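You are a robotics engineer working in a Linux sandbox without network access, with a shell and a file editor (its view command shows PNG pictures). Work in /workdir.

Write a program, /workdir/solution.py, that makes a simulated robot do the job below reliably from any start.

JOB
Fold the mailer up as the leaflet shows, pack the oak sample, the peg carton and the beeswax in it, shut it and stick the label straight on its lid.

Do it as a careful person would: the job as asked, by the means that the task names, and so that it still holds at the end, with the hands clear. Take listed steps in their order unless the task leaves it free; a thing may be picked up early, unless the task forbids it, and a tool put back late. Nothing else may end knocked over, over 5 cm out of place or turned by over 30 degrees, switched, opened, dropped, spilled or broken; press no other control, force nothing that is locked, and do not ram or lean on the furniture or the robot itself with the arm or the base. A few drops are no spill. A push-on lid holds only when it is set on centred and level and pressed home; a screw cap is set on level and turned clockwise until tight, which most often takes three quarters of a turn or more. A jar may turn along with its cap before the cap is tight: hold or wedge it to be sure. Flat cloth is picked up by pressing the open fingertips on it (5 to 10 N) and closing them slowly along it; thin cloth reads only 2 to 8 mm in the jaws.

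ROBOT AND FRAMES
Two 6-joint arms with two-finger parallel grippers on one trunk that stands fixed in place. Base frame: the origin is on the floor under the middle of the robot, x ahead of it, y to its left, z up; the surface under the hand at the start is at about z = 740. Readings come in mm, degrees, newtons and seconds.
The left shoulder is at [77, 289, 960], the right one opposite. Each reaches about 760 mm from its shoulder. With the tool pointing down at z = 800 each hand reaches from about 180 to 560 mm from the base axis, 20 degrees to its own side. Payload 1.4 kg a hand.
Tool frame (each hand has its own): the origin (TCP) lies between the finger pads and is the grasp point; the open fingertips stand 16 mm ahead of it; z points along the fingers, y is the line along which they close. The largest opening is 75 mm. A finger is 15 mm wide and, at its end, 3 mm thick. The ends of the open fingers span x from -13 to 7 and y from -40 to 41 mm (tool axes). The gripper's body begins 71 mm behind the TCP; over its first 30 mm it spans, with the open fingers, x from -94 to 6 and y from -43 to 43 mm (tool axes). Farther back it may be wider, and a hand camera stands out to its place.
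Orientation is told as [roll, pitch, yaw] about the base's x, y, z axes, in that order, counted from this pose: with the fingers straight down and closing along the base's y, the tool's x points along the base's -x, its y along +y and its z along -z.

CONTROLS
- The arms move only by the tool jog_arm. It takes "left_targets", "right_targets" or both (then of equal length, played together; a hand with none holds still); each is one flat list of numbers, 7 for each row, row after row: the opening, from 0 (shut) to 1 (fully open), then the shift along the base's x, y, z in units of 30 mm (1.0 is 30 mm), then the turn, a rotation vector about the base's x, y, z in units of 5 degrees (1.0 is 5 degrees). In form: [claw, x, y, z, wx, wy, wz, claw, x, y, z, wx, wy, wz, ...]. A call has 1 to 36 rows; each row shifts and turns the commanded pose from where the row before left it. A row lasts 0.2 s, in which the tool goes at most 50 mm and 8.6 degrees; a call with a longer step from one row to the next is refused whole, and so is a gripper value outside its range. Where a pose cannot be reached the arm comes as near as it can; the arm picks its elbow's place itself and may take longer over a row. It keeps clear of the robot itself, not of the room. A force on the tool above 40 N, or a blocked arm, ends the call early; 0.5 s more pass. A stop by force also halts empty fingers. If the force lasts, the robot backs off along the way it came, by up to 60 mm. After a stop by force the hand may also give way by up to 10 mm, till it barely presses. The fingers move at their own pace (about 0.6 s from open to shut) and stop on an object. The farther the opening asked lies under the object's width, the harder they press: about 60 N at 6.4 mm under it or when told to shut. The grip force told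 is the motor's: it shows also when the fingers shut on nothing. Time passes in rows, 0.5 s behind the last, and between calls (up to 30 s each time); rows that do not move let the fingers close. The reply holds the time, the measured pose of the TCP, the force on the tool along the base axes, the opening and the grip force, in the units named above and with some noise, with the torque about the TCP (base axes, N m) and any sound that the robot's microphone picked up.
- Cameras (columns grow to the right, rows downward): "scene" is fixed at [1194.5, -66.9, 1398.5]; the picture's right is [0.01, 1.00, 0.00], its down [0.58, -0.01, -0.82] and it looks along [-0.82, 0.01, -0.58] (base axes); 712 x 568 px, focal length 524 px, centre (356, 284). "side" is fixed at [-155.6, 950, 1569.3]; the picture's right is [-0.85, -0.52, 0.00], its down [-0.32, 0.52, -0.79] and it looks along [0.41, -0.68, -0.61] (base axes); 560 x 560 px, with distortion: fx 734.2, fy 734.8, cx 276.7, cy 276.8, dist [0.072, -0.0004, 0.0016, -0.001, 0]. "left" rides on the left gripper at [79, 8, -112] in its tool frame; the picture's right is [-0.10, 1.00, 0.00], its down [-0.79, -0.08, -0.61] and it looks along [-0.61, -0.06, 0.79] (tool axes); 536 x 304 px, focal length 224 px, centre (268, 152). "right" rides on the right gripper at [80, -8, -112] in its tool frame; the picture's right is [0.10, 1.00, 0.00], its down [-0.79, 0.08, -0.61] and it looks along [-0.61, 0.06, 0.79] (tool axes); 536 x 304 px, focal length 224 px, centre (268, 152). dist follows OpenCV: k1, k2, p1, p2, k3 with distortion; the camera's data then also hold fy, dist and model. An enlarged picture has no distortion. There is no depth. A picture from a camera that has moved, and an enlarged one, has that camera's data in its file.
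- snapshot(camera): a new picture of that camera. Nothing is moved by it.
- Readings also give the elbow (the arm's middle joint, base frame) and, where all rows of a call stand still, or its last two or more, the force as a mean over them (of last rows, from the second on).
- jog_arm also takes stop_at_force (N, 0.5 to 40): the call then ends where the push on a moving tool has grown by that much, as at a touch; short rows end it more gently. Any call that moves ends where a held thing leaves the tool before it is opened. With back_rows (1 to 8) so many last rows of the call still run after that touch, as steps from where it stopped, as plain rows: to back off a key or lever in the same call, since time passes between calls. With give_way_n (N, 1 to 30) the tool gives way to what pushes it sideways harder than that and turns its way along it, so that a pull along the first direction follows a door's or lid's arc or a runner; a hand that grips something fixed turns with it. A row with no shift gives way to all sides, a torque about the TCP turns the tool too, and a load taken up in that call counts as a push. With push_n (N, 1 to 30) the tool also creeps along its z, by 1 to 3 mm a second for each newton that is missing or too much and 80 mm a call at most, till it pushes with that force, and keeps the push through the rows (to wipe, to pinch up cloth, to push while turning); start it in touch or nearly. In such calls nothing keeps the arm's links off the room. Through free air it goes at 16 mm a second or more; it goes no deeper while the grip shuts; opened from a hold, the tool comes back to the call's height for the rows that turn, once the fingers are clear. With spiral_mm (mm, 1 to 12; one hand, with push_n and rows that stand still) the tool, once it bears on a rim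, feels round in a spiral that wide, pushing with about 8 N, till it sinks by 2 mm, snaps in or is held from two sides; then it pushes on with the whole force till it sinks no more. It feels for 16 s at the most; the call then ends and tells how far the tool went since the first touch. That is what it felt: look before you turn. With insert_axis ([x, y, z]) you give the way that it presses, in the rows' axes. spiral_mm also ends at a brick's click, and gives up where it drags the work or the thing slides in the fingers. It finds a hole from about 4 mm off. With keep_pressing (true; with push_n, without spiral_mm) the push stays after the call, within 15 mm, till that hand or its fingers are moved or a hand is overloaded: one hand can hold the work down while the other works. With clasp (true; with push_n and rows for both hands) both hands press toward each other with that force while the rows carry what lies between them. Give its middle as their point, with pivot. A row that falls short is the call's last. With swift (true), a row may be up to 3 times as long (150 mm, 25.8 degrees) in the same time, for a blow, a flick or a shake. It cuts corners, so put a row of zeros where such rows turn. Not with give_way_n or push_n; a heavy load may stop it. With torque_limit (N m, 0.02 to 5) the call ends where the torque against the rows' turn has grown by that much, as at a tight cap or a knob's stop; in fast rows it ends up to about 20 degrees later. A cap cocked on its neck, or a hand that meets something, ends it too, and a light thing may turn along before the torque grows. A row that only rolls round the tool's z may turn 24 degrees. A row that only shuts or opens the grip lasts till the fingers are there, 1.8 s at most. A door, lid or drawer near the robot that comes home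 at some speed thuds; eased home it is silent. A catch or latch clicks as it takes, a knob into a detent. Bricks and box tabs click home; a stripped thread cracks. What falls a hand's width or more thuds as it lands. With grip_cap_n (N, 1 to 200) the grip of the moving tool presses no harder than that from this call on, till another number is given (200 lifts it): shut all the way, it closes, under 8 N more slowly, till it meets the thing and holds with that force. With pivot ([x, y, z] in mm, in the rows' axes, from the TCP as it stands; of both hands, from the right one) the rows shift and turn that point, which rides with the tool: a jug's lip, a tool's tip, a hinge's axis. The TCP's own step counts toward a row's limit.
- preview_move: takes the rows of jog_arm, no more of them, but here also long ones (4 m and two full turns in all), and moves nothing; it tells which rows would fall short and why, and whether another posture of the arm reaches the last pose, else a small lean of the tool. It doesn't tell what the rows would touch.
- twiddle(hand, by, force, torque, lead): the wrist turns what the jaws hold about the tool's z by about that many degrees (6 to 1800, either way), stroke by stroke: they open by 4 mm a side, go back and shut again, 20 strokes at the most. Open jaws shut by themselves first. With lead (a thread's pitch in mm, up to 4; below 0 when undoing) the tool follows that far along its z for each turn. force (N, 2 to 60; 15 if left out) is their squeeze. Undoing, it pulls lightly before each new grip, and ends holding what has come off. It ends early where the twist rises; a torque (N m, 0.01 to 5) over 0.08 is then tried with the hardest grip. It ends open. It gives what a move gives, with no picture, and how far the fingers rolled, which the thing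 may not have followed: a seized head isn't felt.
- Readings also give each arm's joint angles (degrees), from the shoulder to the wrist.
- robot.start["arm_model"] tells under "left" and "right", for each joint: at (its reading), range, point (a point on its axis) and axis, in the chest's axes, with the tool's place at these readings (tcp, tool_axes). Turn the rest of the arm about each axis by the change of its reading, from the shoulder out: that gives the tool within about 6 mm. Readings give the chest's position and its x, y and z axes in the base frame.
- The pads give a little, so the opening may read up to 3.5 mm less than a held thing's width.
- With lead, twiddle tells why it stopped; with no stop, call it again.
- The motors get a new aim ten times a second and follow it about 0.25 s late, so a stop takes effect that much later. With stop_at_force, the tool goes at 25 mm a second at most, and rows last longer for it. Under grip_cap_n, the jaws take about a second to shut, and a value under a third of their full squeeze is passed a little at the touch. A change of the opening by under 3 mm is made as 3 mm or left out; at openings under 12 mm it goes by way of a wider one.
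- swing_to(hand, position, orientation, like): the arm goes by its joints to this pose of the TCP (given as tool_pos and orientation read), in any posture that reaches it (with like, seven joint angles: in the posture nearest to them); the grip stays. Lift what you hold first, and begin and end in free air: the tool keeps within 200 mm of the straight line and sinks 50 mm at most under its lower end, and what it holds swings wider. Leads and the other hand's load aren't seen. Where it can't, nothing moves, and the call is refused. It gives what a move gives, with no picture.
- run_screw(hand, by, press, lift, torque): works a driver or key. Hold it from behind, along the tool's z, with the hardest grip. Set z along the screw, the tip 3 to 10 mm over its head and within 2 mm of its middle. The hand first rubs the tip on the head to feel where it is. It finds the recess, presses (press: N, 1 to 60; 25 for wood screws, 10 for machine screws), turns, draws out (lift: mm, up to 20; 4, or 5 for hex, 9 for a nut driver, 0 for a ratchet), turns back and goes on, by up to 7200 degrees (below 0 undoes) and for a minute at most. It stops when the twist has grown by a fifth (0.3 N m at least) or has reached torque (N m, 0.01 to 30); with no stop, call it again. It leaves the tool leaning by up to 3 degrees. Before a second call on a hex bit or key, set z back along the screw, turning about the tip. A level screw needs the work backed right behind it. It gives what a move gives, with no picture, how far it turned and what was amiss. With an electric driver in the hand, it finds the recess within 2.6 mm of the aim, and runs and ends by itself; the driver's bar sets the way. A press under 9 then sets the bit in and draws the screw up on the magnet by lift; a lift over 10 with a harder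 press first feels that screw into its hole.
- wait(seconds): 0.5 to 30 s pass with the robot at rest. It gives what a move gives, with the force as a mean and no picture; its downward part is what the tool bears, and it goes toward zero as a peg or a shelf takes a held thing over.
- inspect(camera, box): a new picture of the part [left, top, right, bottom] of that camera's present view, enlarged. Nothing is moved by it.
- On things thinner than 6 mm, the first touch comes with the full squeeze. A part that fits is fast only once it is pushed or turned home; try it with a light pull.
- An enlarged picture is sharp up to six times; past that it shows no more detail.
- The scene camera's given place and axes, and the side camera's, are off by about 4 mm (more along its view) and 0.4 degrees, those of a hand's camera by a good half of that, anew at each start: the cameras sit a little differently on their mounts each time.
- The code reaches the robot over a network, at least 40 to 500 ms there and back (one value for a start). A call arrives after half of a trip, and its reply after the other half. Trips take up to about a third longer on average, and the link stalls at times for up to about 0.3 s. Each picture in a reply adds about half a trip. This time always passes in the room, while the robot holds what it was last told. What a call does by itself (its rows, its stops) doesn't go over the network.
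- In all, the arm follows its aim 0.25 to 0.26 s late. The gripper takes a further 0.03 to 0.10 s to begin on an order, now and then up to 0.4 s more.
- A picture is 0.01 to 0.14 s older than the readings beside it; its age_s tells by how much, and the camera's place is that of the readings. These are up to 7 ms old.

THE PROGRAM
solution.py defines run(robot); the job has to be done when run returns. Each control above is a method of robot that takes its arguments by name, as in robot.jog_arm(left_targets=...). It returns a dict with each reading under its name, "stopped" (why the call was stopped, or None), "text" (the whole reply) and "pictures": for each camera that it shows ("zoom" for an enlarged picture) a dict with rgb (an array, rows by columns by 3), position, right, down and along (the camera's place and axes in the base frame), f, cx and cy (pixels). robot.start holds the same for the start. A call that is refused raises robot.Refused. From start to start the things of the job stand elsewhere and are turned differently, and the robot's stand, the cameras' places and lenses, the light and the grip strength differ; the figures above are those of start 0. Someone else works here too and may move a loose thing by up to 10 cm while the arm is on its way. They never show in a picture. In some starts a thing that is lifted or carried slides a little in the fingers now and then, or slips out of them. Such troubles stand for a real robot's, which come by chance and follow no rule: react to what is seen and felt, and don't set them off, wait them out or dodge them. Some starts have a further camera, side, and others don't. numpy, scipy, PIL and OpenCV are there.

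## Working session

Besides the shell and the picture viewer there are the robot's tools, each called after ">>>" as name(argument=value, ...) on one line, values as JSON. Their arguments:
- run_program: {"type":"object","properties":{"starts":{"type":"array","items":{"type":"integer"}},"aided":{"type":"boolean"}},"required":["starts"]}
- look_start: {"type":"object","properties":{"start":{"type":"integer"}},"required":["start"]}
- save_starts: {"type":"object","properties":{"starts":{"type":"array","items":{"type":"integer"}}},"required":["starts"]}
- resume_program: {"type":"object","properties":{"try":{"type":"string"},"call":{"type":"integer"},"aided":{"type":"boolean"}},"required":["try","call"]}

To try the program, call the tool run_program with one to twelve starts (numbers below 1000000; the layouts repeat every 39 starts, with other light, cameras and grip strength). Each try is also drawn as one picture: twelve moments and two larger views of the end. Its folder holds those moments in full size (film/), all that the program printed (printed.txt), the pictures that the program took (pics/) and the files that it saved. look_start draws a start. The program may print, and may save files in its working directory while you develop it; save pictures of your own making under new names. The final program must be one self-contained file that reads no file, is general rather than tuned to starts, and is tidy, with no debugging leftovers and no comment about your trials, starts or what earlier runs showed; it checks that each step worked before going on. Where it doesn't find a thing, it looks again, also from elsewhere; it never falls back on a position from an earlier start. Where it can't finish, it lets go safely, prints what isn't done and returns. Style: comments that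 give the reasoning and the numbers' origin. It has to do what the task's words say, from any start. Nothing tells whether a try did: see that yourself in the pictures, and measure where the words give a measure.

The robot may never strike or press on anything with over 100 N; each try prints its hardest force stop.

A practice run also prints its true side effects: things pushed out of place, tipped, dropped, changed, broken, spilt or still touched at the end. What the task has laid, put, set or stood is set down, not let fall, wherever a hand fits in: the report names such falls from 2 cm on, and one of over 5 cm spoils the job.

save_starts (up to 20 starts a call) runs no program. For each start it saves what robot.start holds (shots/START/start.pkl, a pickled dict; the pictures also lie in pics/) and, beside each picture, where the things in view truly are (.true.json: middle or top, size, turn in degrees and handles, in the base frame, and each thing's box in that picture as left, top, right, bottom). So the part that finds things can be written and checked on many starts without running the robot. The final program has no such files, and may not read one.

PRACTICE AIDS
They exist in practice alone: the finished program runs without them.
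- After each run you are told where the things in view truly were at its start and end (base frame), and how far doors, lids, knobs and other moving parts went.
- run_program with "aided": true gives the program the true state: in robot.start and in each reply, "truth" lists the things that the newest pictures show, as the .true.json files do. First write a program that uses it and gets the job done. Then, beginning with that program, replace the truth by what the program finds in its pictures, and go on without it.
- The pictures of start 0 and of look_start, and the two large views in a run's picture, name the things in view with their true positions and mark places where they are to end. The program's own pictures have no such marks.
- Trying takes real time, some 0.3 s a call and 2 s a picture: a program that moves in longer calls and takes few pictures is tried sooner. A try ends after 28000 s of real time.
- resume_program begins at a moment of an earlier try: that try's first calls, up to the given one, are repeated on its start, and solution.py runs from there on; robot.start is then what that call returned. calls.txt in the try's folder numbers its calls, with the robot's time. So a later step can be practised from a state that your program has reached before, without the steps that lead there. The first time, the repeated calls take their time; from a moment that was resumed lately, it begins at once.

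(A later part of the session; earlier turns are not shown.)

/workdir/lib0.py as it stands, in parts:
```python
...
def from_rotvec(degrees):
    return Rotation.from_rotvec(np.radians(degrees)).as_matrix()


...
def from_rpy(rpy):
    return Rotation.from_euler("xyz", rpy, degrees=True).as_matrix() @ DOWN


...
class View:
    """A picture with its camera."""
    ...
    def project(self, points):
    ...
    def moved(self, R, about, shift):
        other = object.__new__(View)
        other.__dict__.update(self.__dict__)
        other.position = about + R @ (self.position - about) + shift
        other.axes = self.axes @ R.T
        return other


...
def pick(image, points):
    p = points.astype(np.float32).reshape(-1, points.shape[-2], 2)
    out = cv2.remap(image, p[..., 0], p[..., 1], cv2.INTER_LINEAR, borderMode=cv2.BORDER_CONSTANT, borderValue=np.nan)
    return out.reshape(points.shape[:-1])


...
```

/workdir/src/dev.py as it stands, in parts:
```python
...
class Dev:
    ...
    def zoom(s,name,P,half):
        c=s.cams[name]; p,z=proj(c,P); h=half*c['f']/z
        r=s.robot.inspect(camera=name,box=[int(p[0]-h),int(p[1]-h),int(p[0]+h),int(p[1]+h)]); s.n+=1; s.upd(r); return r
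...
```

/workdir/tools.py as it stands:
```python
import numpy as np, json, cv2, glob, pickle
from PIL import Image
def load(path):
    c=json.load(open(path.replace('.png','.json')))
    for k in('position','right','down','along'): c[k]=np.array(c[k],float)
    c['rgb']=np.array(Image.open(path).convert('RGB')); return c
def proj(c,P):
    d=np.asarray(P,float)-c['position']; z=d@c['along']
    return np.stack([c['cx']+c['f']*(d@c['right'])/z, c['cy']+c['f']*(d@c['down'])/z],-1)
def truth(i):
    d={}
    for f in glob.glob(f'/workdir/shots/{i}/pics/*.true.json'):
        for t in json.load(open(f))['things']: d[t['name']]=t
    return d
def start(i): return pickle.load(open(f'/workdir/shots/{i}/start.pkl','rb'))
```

View /workdir/tmp/m.png

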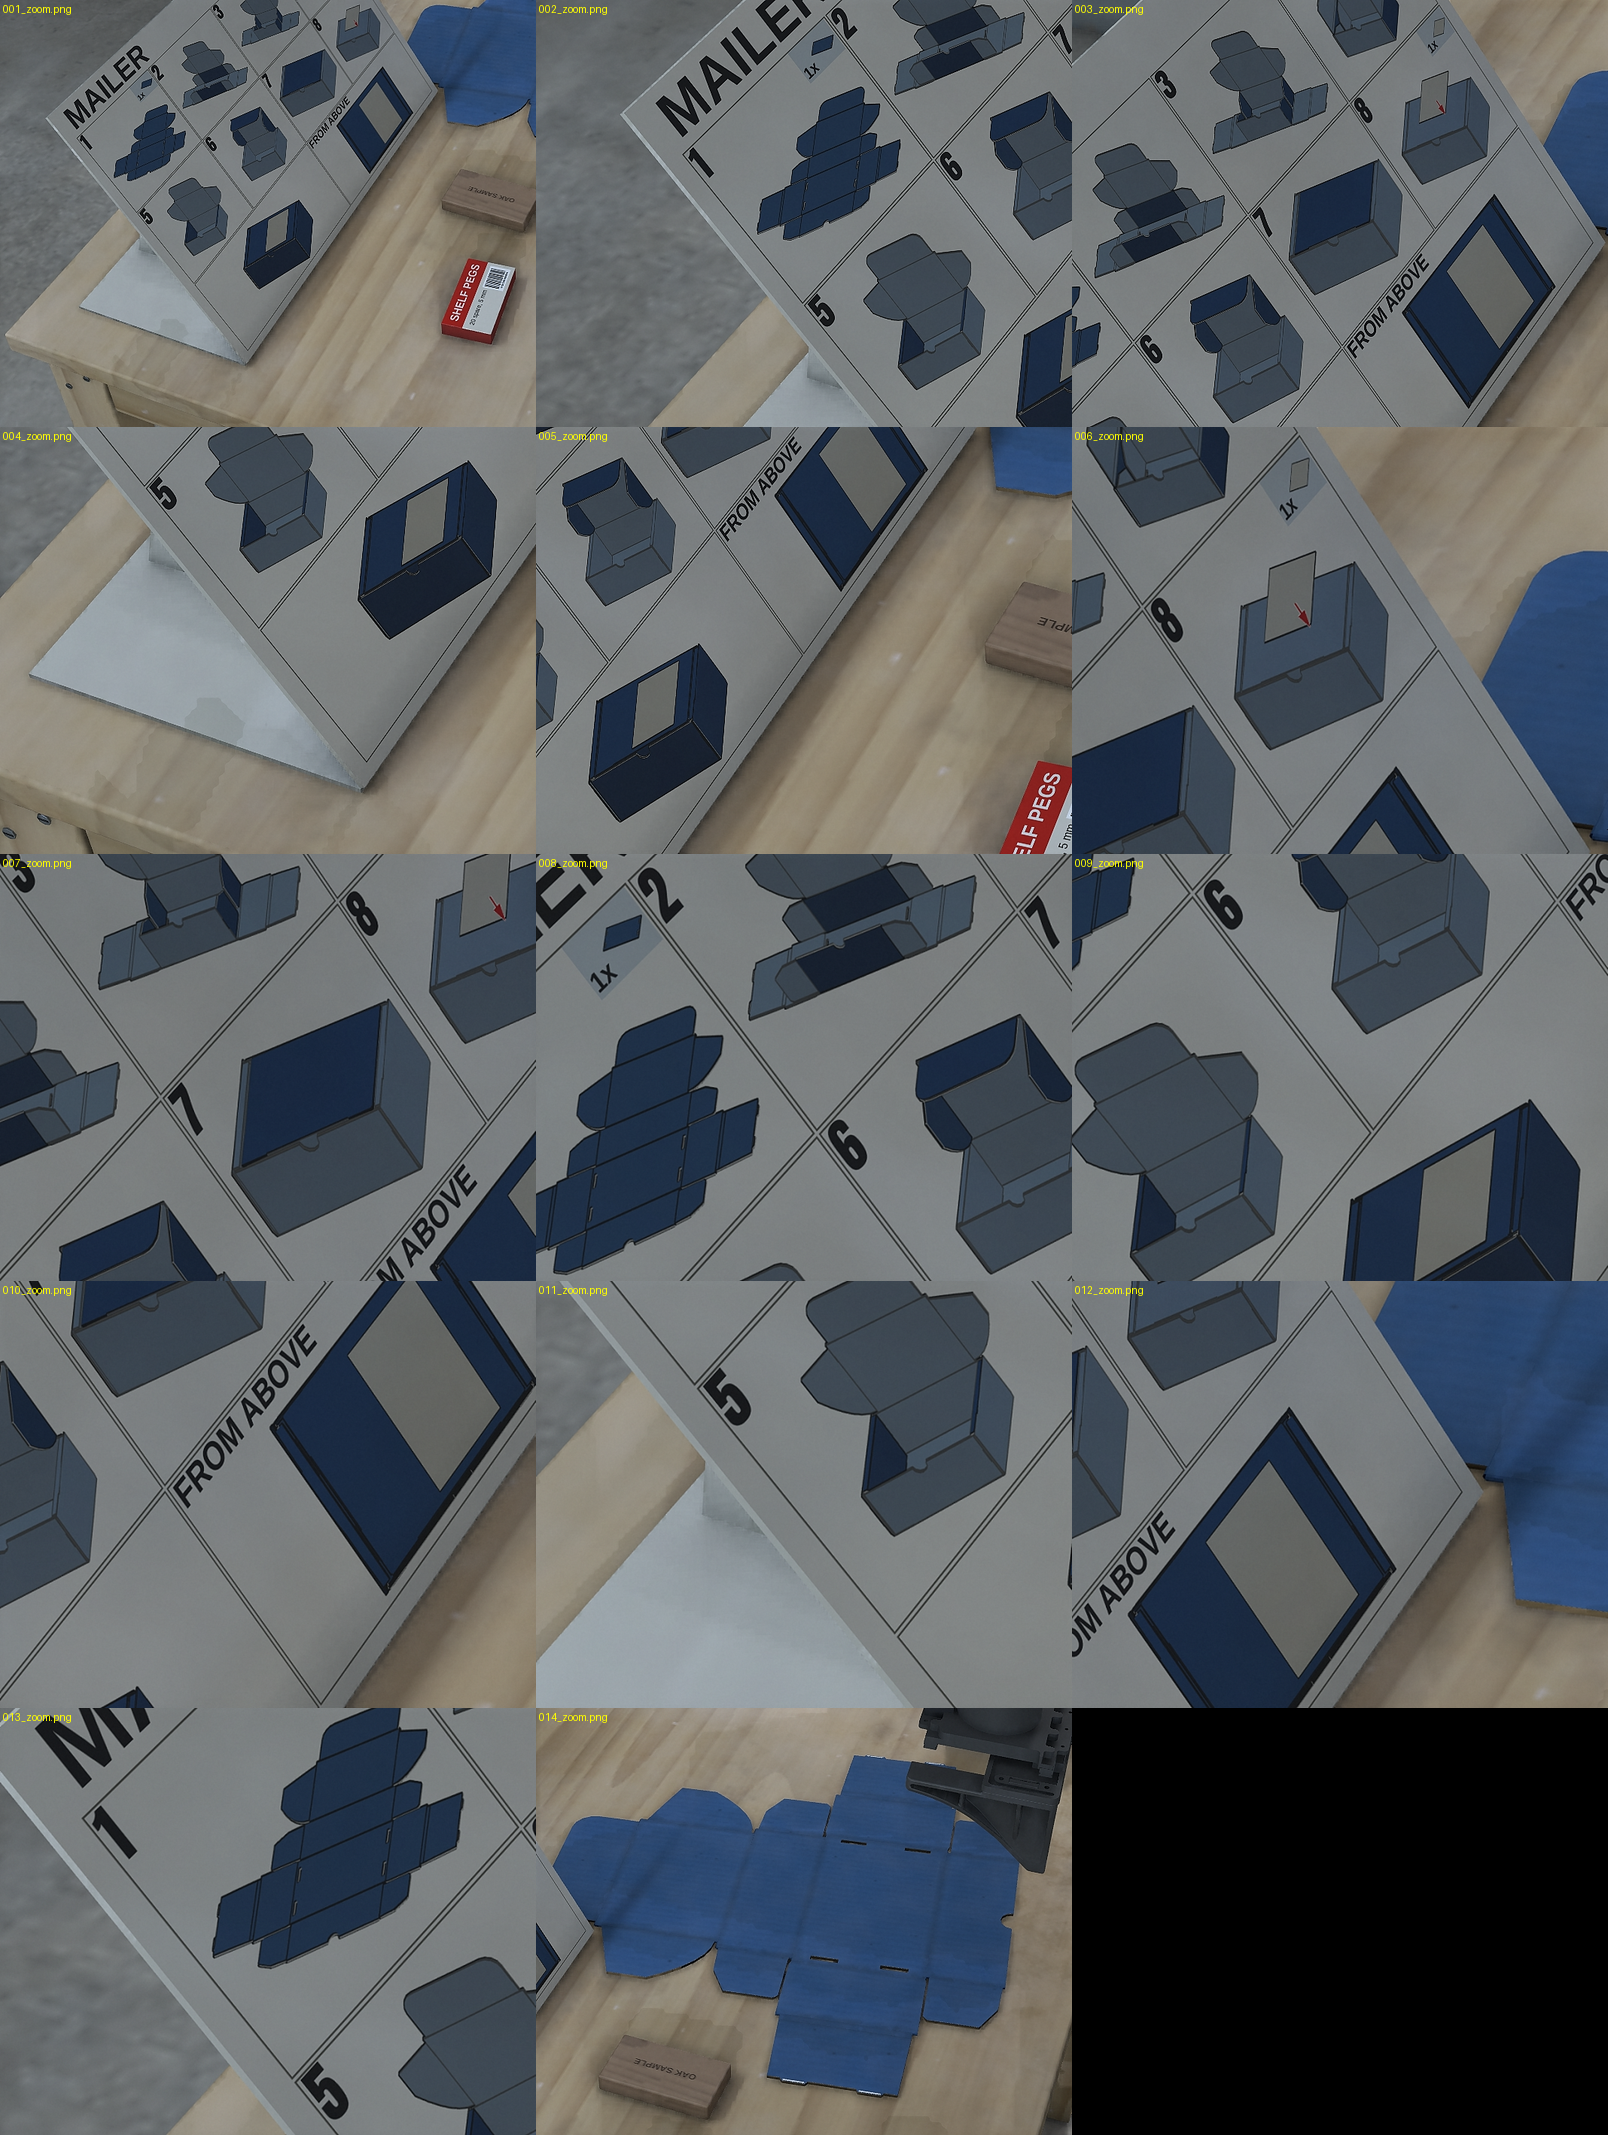

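```bash
cd /workdir && python3 -c "
from tools import *
from lib0 import *
ims=[]
for i,h in((32,'left'),(32,'right'),(7,'left'),(19,'right')):
    s=start(i); v=View(s['pictures'][h]); p=np.array(s[h+'_tool_pos']);R=from_rpy(s[h+'_orientation'])
    print(i,h,np.round(R.T@(v.position-p),2),np.round(v.axes@R,3).tolist(),v.f,v.centre,v.size)
    im=cv2.resize(v.rgb,None,fx=1.5,fy=1.5,interpolation=cv2.INTER_CUBIC)
    for y in(-37.5,37.5):
        for x in(-6,6):
            q=v.project(p+R@[x,y,16]); cv2.circle(im,tuple(np.round((q+.5)*1.5-.5).astype(int)),2,(255,0,0),-1)
    ims.append(im)
Image.fromarray(np.vstack([np.hstack(ims[:2]),np.hstack(ims[2:])])).save('tmp/m.png')
"; ls runs/00[5-9]_start32/pics | head -50
```

```text
32 left [  79.46    7.81 -111.56] [[-0.097, 0.995, 0.002], [-0.787, -0.075, -0.612], [-0.609, -0.06, 0.791]] [223.6 223.6] [267.5 151.5] [536 304]
32 right [  80.21   -7.08 -111.24] [[0.098, 0.995, 0.001], [-0.788, 0.078, -0.611], [-0.608, 0.06, 0.791]] [223.6 223.6] [267.5 151.5] [536 304]
7 left [  79.85    7.48 -111.28] [[-0.097, 0.995, -0.0], [-0.788, -0.077, -0.61], [-0.607, -0.059, 0.792]] [223.6 223.6] [267.5 151.5] [536 304]
19 right [  80.62   -8.04 -110.97] [[0.096, 0.995, 0.0], [-0.786, 0.076, -0.613], [-0.61, 0.059, 0.79]] [223.6 223.6] [267.5 151.5] [536 304]
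runs/005_start32/pics:
000_left.json
000_left.png
000_right.json
000_right.png
000_scene.json
000_scene.png
000_side.json
000_side.png
011_zoom.json
011_zoom.png
018_zoom.json
018_zoom.png
025_zoom.json
025_zoom.png

runs/006_start32/pics:
000_left.json
000_left.png
000_right.json
000_right.png
000_scene.json
000_scene.png
000_side.json
000_side.png
007_zoom.json
007_zoom.png
017_zoom.json
017_zoom.png
024_zoom.json
024_zoom.png

runs/007_start32/pics:
000_left.json
000_left.png
000_right.json
000_right.png
000_scene.json
000_scene.png
000_side.json
000_side.png
007_zoom.json
007_zoom.png
011_zoom.json
011_zoom.png
018_zoom.json
018_zoom.png

runs/008_start32/pics:
000_left.json
```

View /workdir/tmp/m.png

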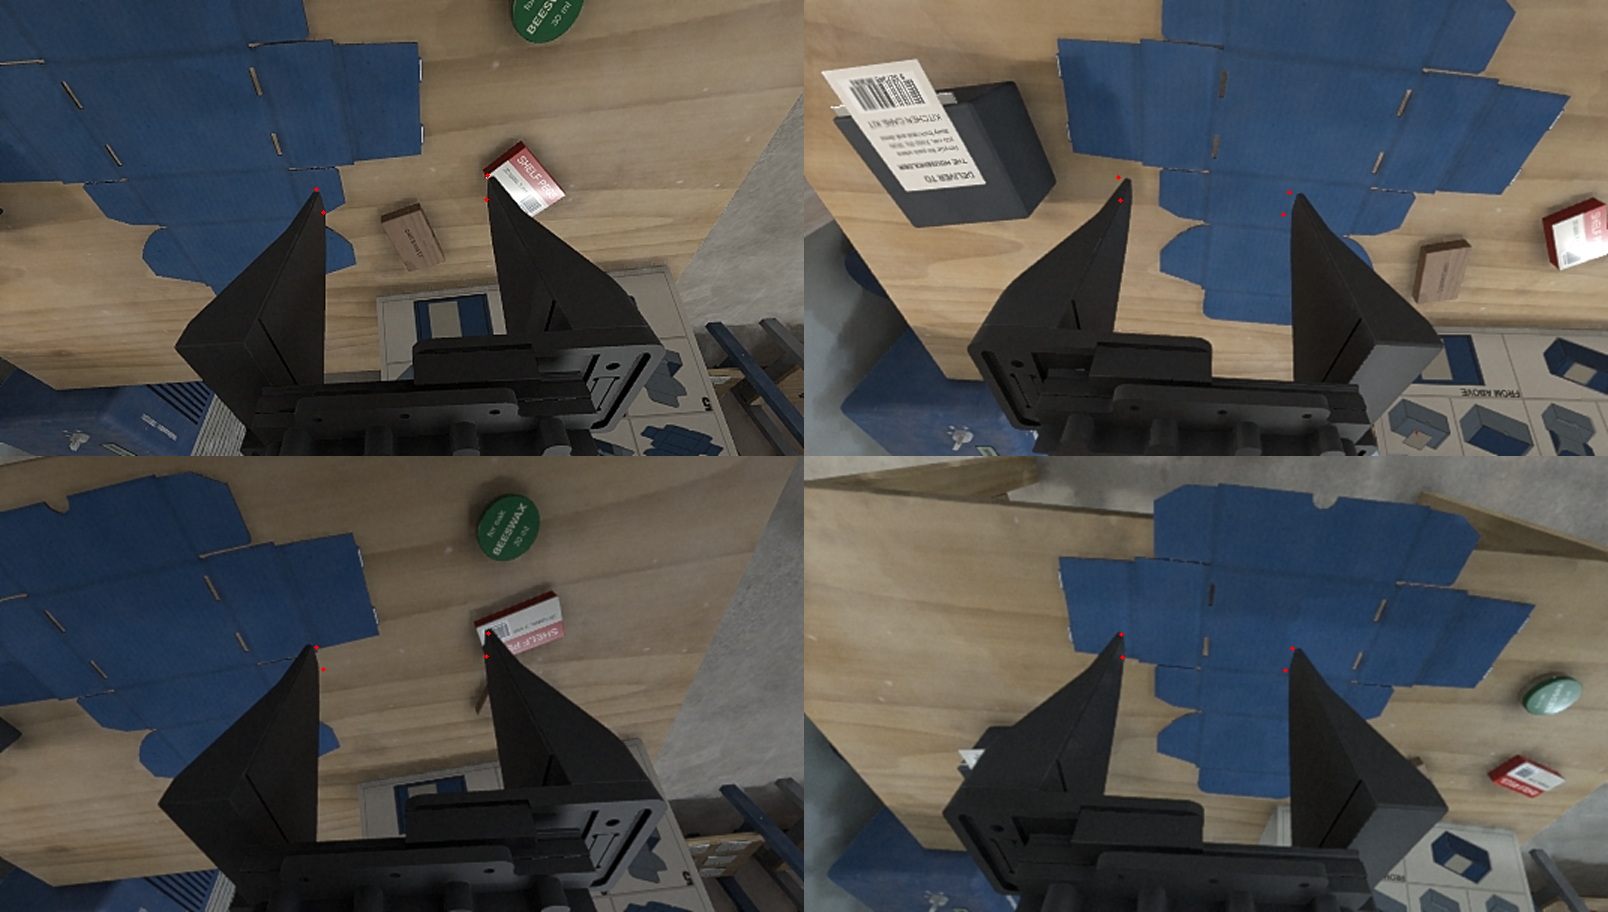

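```bash
cd /workdir && cat > t4.py <<'EOF'
from tools import *
from lib0 import *
np.set_printoptions(precision=2,suppress=True,linewidth=200)
V=[]
for i in range(39):
    s=start(i)
    for h in('left','right'):
        v=View(s['pictures'][h]); p=np.array(s[h+'_tool_pos']);R=from_rpy(s[h+'_orientation'])
        v.position=R.T@(v.position-p); v.axes=v.axes@R; V.append((i,h,v,s[h+'_width']))
for h in('left','right'):
    print(h,np.mean([v.position for _,k,v,_ in V if k==h],0),np.std([v.position for _,k,v,_ in V if k==h],0),np.mean([v.axes for _,k,v,_ in V if k==h],0).round(4).tolist(),np.std([v.axes for _,k,v,_ in V if k==h],0).max())
print(sorted(set(round(float(v.f[0]),1) for _,_,v,_ in V)),sorted(set(w for *_,w in V)),set(tuple(v.size) for _,_,v,_ in V),set(str(v.dist) for _,_,v,_ in V))
zo=np.array([14,12,10,7,4,0,-4,-8,-12,-16,-20,-24,-28.]); t=3+(16-zo)*8/28
zi=np.array([13,11,8,4,0,-4,-8,-12,-16,-20.]); xi=-3+(zi-16)*50/43
tip=np.array([16.])
def pts(t,xi,tip,w):
    P=[];N=[]
    for s in(1,-1):
        P+=[(6,s*(w/2+a),z) for a,z in zip(t,zo)]+[(x,s*w/2,z) for x,z in zip(xi,zi)]+[(6,s*(w/2+1.5),tip[0])]
    return np.array(P,float)
def normals(v,P):
    p=v.project(P); n=len(P)//2; N=np.zeros_like(p)
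    for k,s in((0,1),(n,-1)):
        for a,b,sg in((k,k+len(zo),s),(k+len(zo),k+n-1,-s)):
            d=np.gradient(p[a:b],axis=0); m=np.c_[d[:,1],-d[:,0]]; m/=np.linalg.norm(m,axis=1,keepdims=True); N[a:b]=m*np.sign(m[:,:1])*sg
        N[k+n-1]=(0,-1)
    return p,N
def edges(g,p,N,reach):
    st=np.arange(-reach-3,reach+3.01,.5); L=pick(g,p[:,None]+N[:,None]*st[None,:,None])
    d=L[:,4:]-L[:,:-4]; sc=d/(L[:,:-4]+15); k=np.clip(np.nan_to_num(sc[:,3:-3]).argmax(1)+3,3,d.shape[1]-4); r=np.arange(len(p))
    idx=k[:,None]+np.arange(-3,4); w=np.maximum(d[r[:,None],idx],0)**2
    return (w*st[idx+2]).sum(1)/np.maximum(w.sum(1),1e-6), sc[r,k]
G=[v.rgb.astype(np.float32).max(2) for _,_,v,_ in V]
xs=np.zeros((len(V),6)); sig=np.array([3,3,3,.25,.25,.25])
for it in range(9):
    A=[];B=[];st=[]
    for j,(i,h,v,w) in enumerate(V):
        P=pts(t,xi,tip,75); x=xs[j]
        mv=lambda x:v.moved(from_rotvec(x[3:]),v.position,x[:3])
        for reach in((12,8,4) if it<2 else (4,2)):
            p,N=normals(mv(x),P); r,sc=edges(G[j],p,N,reach); ok=sc>.15
            J=np.stack([((mv(x+e*.05).project(P)-p)*N).sum(1)/.05 for e in np.eye(6)],1); dx=np.zeros(6); wd=reach/5
            for _ in range(6):
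                ww=ok/(1+((r-J@dx)/wd)**2)/wd**2
                dx=np.linalg.solve(J.T@(J*ww[:,None])+np.diag(sig**-2),J.T@(ww*r)-x/sig**2)
            x=x+dx
        xs[j]=x; res=r-J@dx
        base=mv(x).project(P)
        S=((mv(x).project(pts(t+.1,xi+.1,tip+.1,75))-base)*N).sum(1)/.1
        # gauge: fold the mean camera error into the model
        A.append(S*ww);B.append(res+0); st.append((S,ww,res,J))
    m=xs.mean(0)
    S,W,Rr,Js=(np.array(k) for k in zip(*st)); Rr=Rr+Js@m
    n=len(P)//2; num=(S*W*Rr).sum(0); den=(S*S*W).sum(0); d=(num[:n]+num[n:])/(den[:n]+den[n:])
    xs-=m
    t=t+d[:len(zo)]; xi=xi+d[len(zo):-1]; tip=tip+d[-1]
    print(it,m,xs.std(0),np.median(np.abs(np.array(B))))
print('t',t.round(2).tolist(),'\nxi',xi.round(2).tolist(),tip)
print(np.median(np.abs(np.array(B)),1).round(2)); print(xs[:12])
EOF
python3 t4.py
```

```text
left [  79.45    7.71 -111.44] [0.38 0.33 0.15] [[-0.0973, 0.9953, -0.0002], [-0.7872, -0.077, -0.6119], [-0.609, -0.0594, 0.7909]] 0.001049754559556741
right [  79.6    -7.8  -111.27] [0.76 0.64 0.2 ] [[0.0977, 0.9952, -0.0003], [-0.787, 0.0771, -0.6122], [-0.6092, 0.06, 0.7907]] 0.0009758115799709457
[223.6] [74.9, 75.0, 75.1] {(np.int64(536), np.int64(304))} {'None'}
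0 [ 1.07 -0.11  2.75  0.    0.09 -0.  ] [2.02 1.51 1.74 0.04 0.03 0.03] 0.9252691264356636
1 [ 0.83 -0.1  -0.7   0.02 -0.25 -0.01] [2.1  1.5  2.22 0.06 0.03 0.04] 0.5277446352995874
2 [ 0.18 -0.1  -0.    0.02 -0.08 -0.01] [2.11 1.5  2.31 0.11 0.09 0.08] 0.09934848436815773
3 [ 0.02 -0.09  0.01  0.02 -0.01 -0.  ] [2.11 1.51 2.3  0.11 0.09 0.08] 0.0885076407397043
4 [ 0.01 -0.09  0.02  0.02 -0.01 -0.  ] [2.11 1.51 2.3  0.11 0.09 0.08] 0.08916090608162833
5 [ 0.01 -0.09  0.02  0.02 -0.01 -0.  ] [2.11 1.51 2.3  0.11 0.09 0.08] 0.08948021924581306
6 [ 0.   -0.09  0.02  0.02 -0.01 -0.  ] [2.12 1.51 2.3  0.11 0.09 0.08] 0.08931807615771288
7 [ 0.   -0.09  0.02  0.02 -0.01 -0.  ] [2.12 1.5  2.3  0.11 0.09 0.08] 0.08940446299957486
8 [ 0.   -0.09  0.02  0.02 -0.01 -0.  ] [2.12 1.5  2.31 0.11 0.09 0.08] 0.08894516648401604
t [2.67, 3.01, 3.35, 3.89, 4.42, 5.14, 5.84, 6.55, 7.51, 9.15, 10.83, 12.51, 14.18] 
xi [-8.12, -9.93, -12.52, -16.12, -19.13, -21.68, -24.24, -26.82, -29.42, -31.94] [15.49]
[0.1  0.1  0.08 0.1  0.09 0.1  0.11 0.09 0.08 0.06 0.06 0.11 0.13 0.08 0.1  0.08 0.07 0.07 0.11 0.09 0.15 0.07 0.06 0.13 0.07 0.08 0.12 0.07 0.1  0.09 0.1  0.13 0.11 0.1  0.07 0.08 0.11 0.11 0.1
 0.09 0.12 0.14 0.11 0.09 0.08 0.09 0.13 0.09 0.08 0.11 0.11 0.07 0.07 0.1  0.07 0.07 0.12 0.08 0.06 0.09 0.05 0.08 0.08 0.09 0.09 0.09 0.07 0.08 0.14 0.1  0.08 0.08 0.07 0.08 0.07 0.11 0.06 0.08]
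[[-0.34  2.37 -0.32 -0.15  0.03  0.13]
 [ 1.65 -1.97  2.44 -0.07  0.03 -0.07]
 [-3.    1.51  1.88 -0.06 -0.19  0.08]
 [-1.18  1.67 -4.23 -0.15  0.02  0.  ]
 [-0.67  1.25  1.37  0.09  0.02 -0.01]
 [-4.8  -1.36  3.64 -0.11 -0.09  0.03]
 [ 3.76 -1.5  -3.75  0.23  0.06 -0.07]
 [ 0.87  0.65 -1.72 -0.09  0.03 -0.03]
 [ 3.11 -0.35 -2.95 -0.06  0.09  0.08]
 [ 1.19 -1.44 -2.39  0.07 -0.05 -0.07]
 [ 0.12  0.48 -1.44 -0.06 -0.04  0.12]
 [ 0.59 -0.08 -2.5  -0.3  -0.01  0.15]]
```

```bash
cd /workdir && ls runs/009_start32/pics runs/010_start32/pics | grep png | tr '\n' ' '; python3 -c "
import pickle,numpy as np,cv2
from PIL import Image
s,log=pickle.load(open('runs/011_start32/log.pkl','rb'))
ims=[r['pictures'][r['hand']]['rgb'] for r in log]
a=[cv2.resize(ims[k],None,fx=1.5,fy=1.5,interpolation=cv2.INTER_CUBIC) for k in(1,5)]
import glob
z=[cv2.resize(np.array(Image.open(f).convert('RGB')),(804,804)) for f in sorted(glob.glob('runs/008_start32/pics/*zoom.png'))[-2:]]
Image.fromarray(np.vstack([np.hstack(a),np.hstack(z)])).save('tmp/m.png')
"
```

```text
000_left.png 000_right.png 000_scene.png 000_side.png 011_zoom.png 028_zoom.png 000_left.png 000_right.png 000_scene.png 000_side.png 020_zoom.png 
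```

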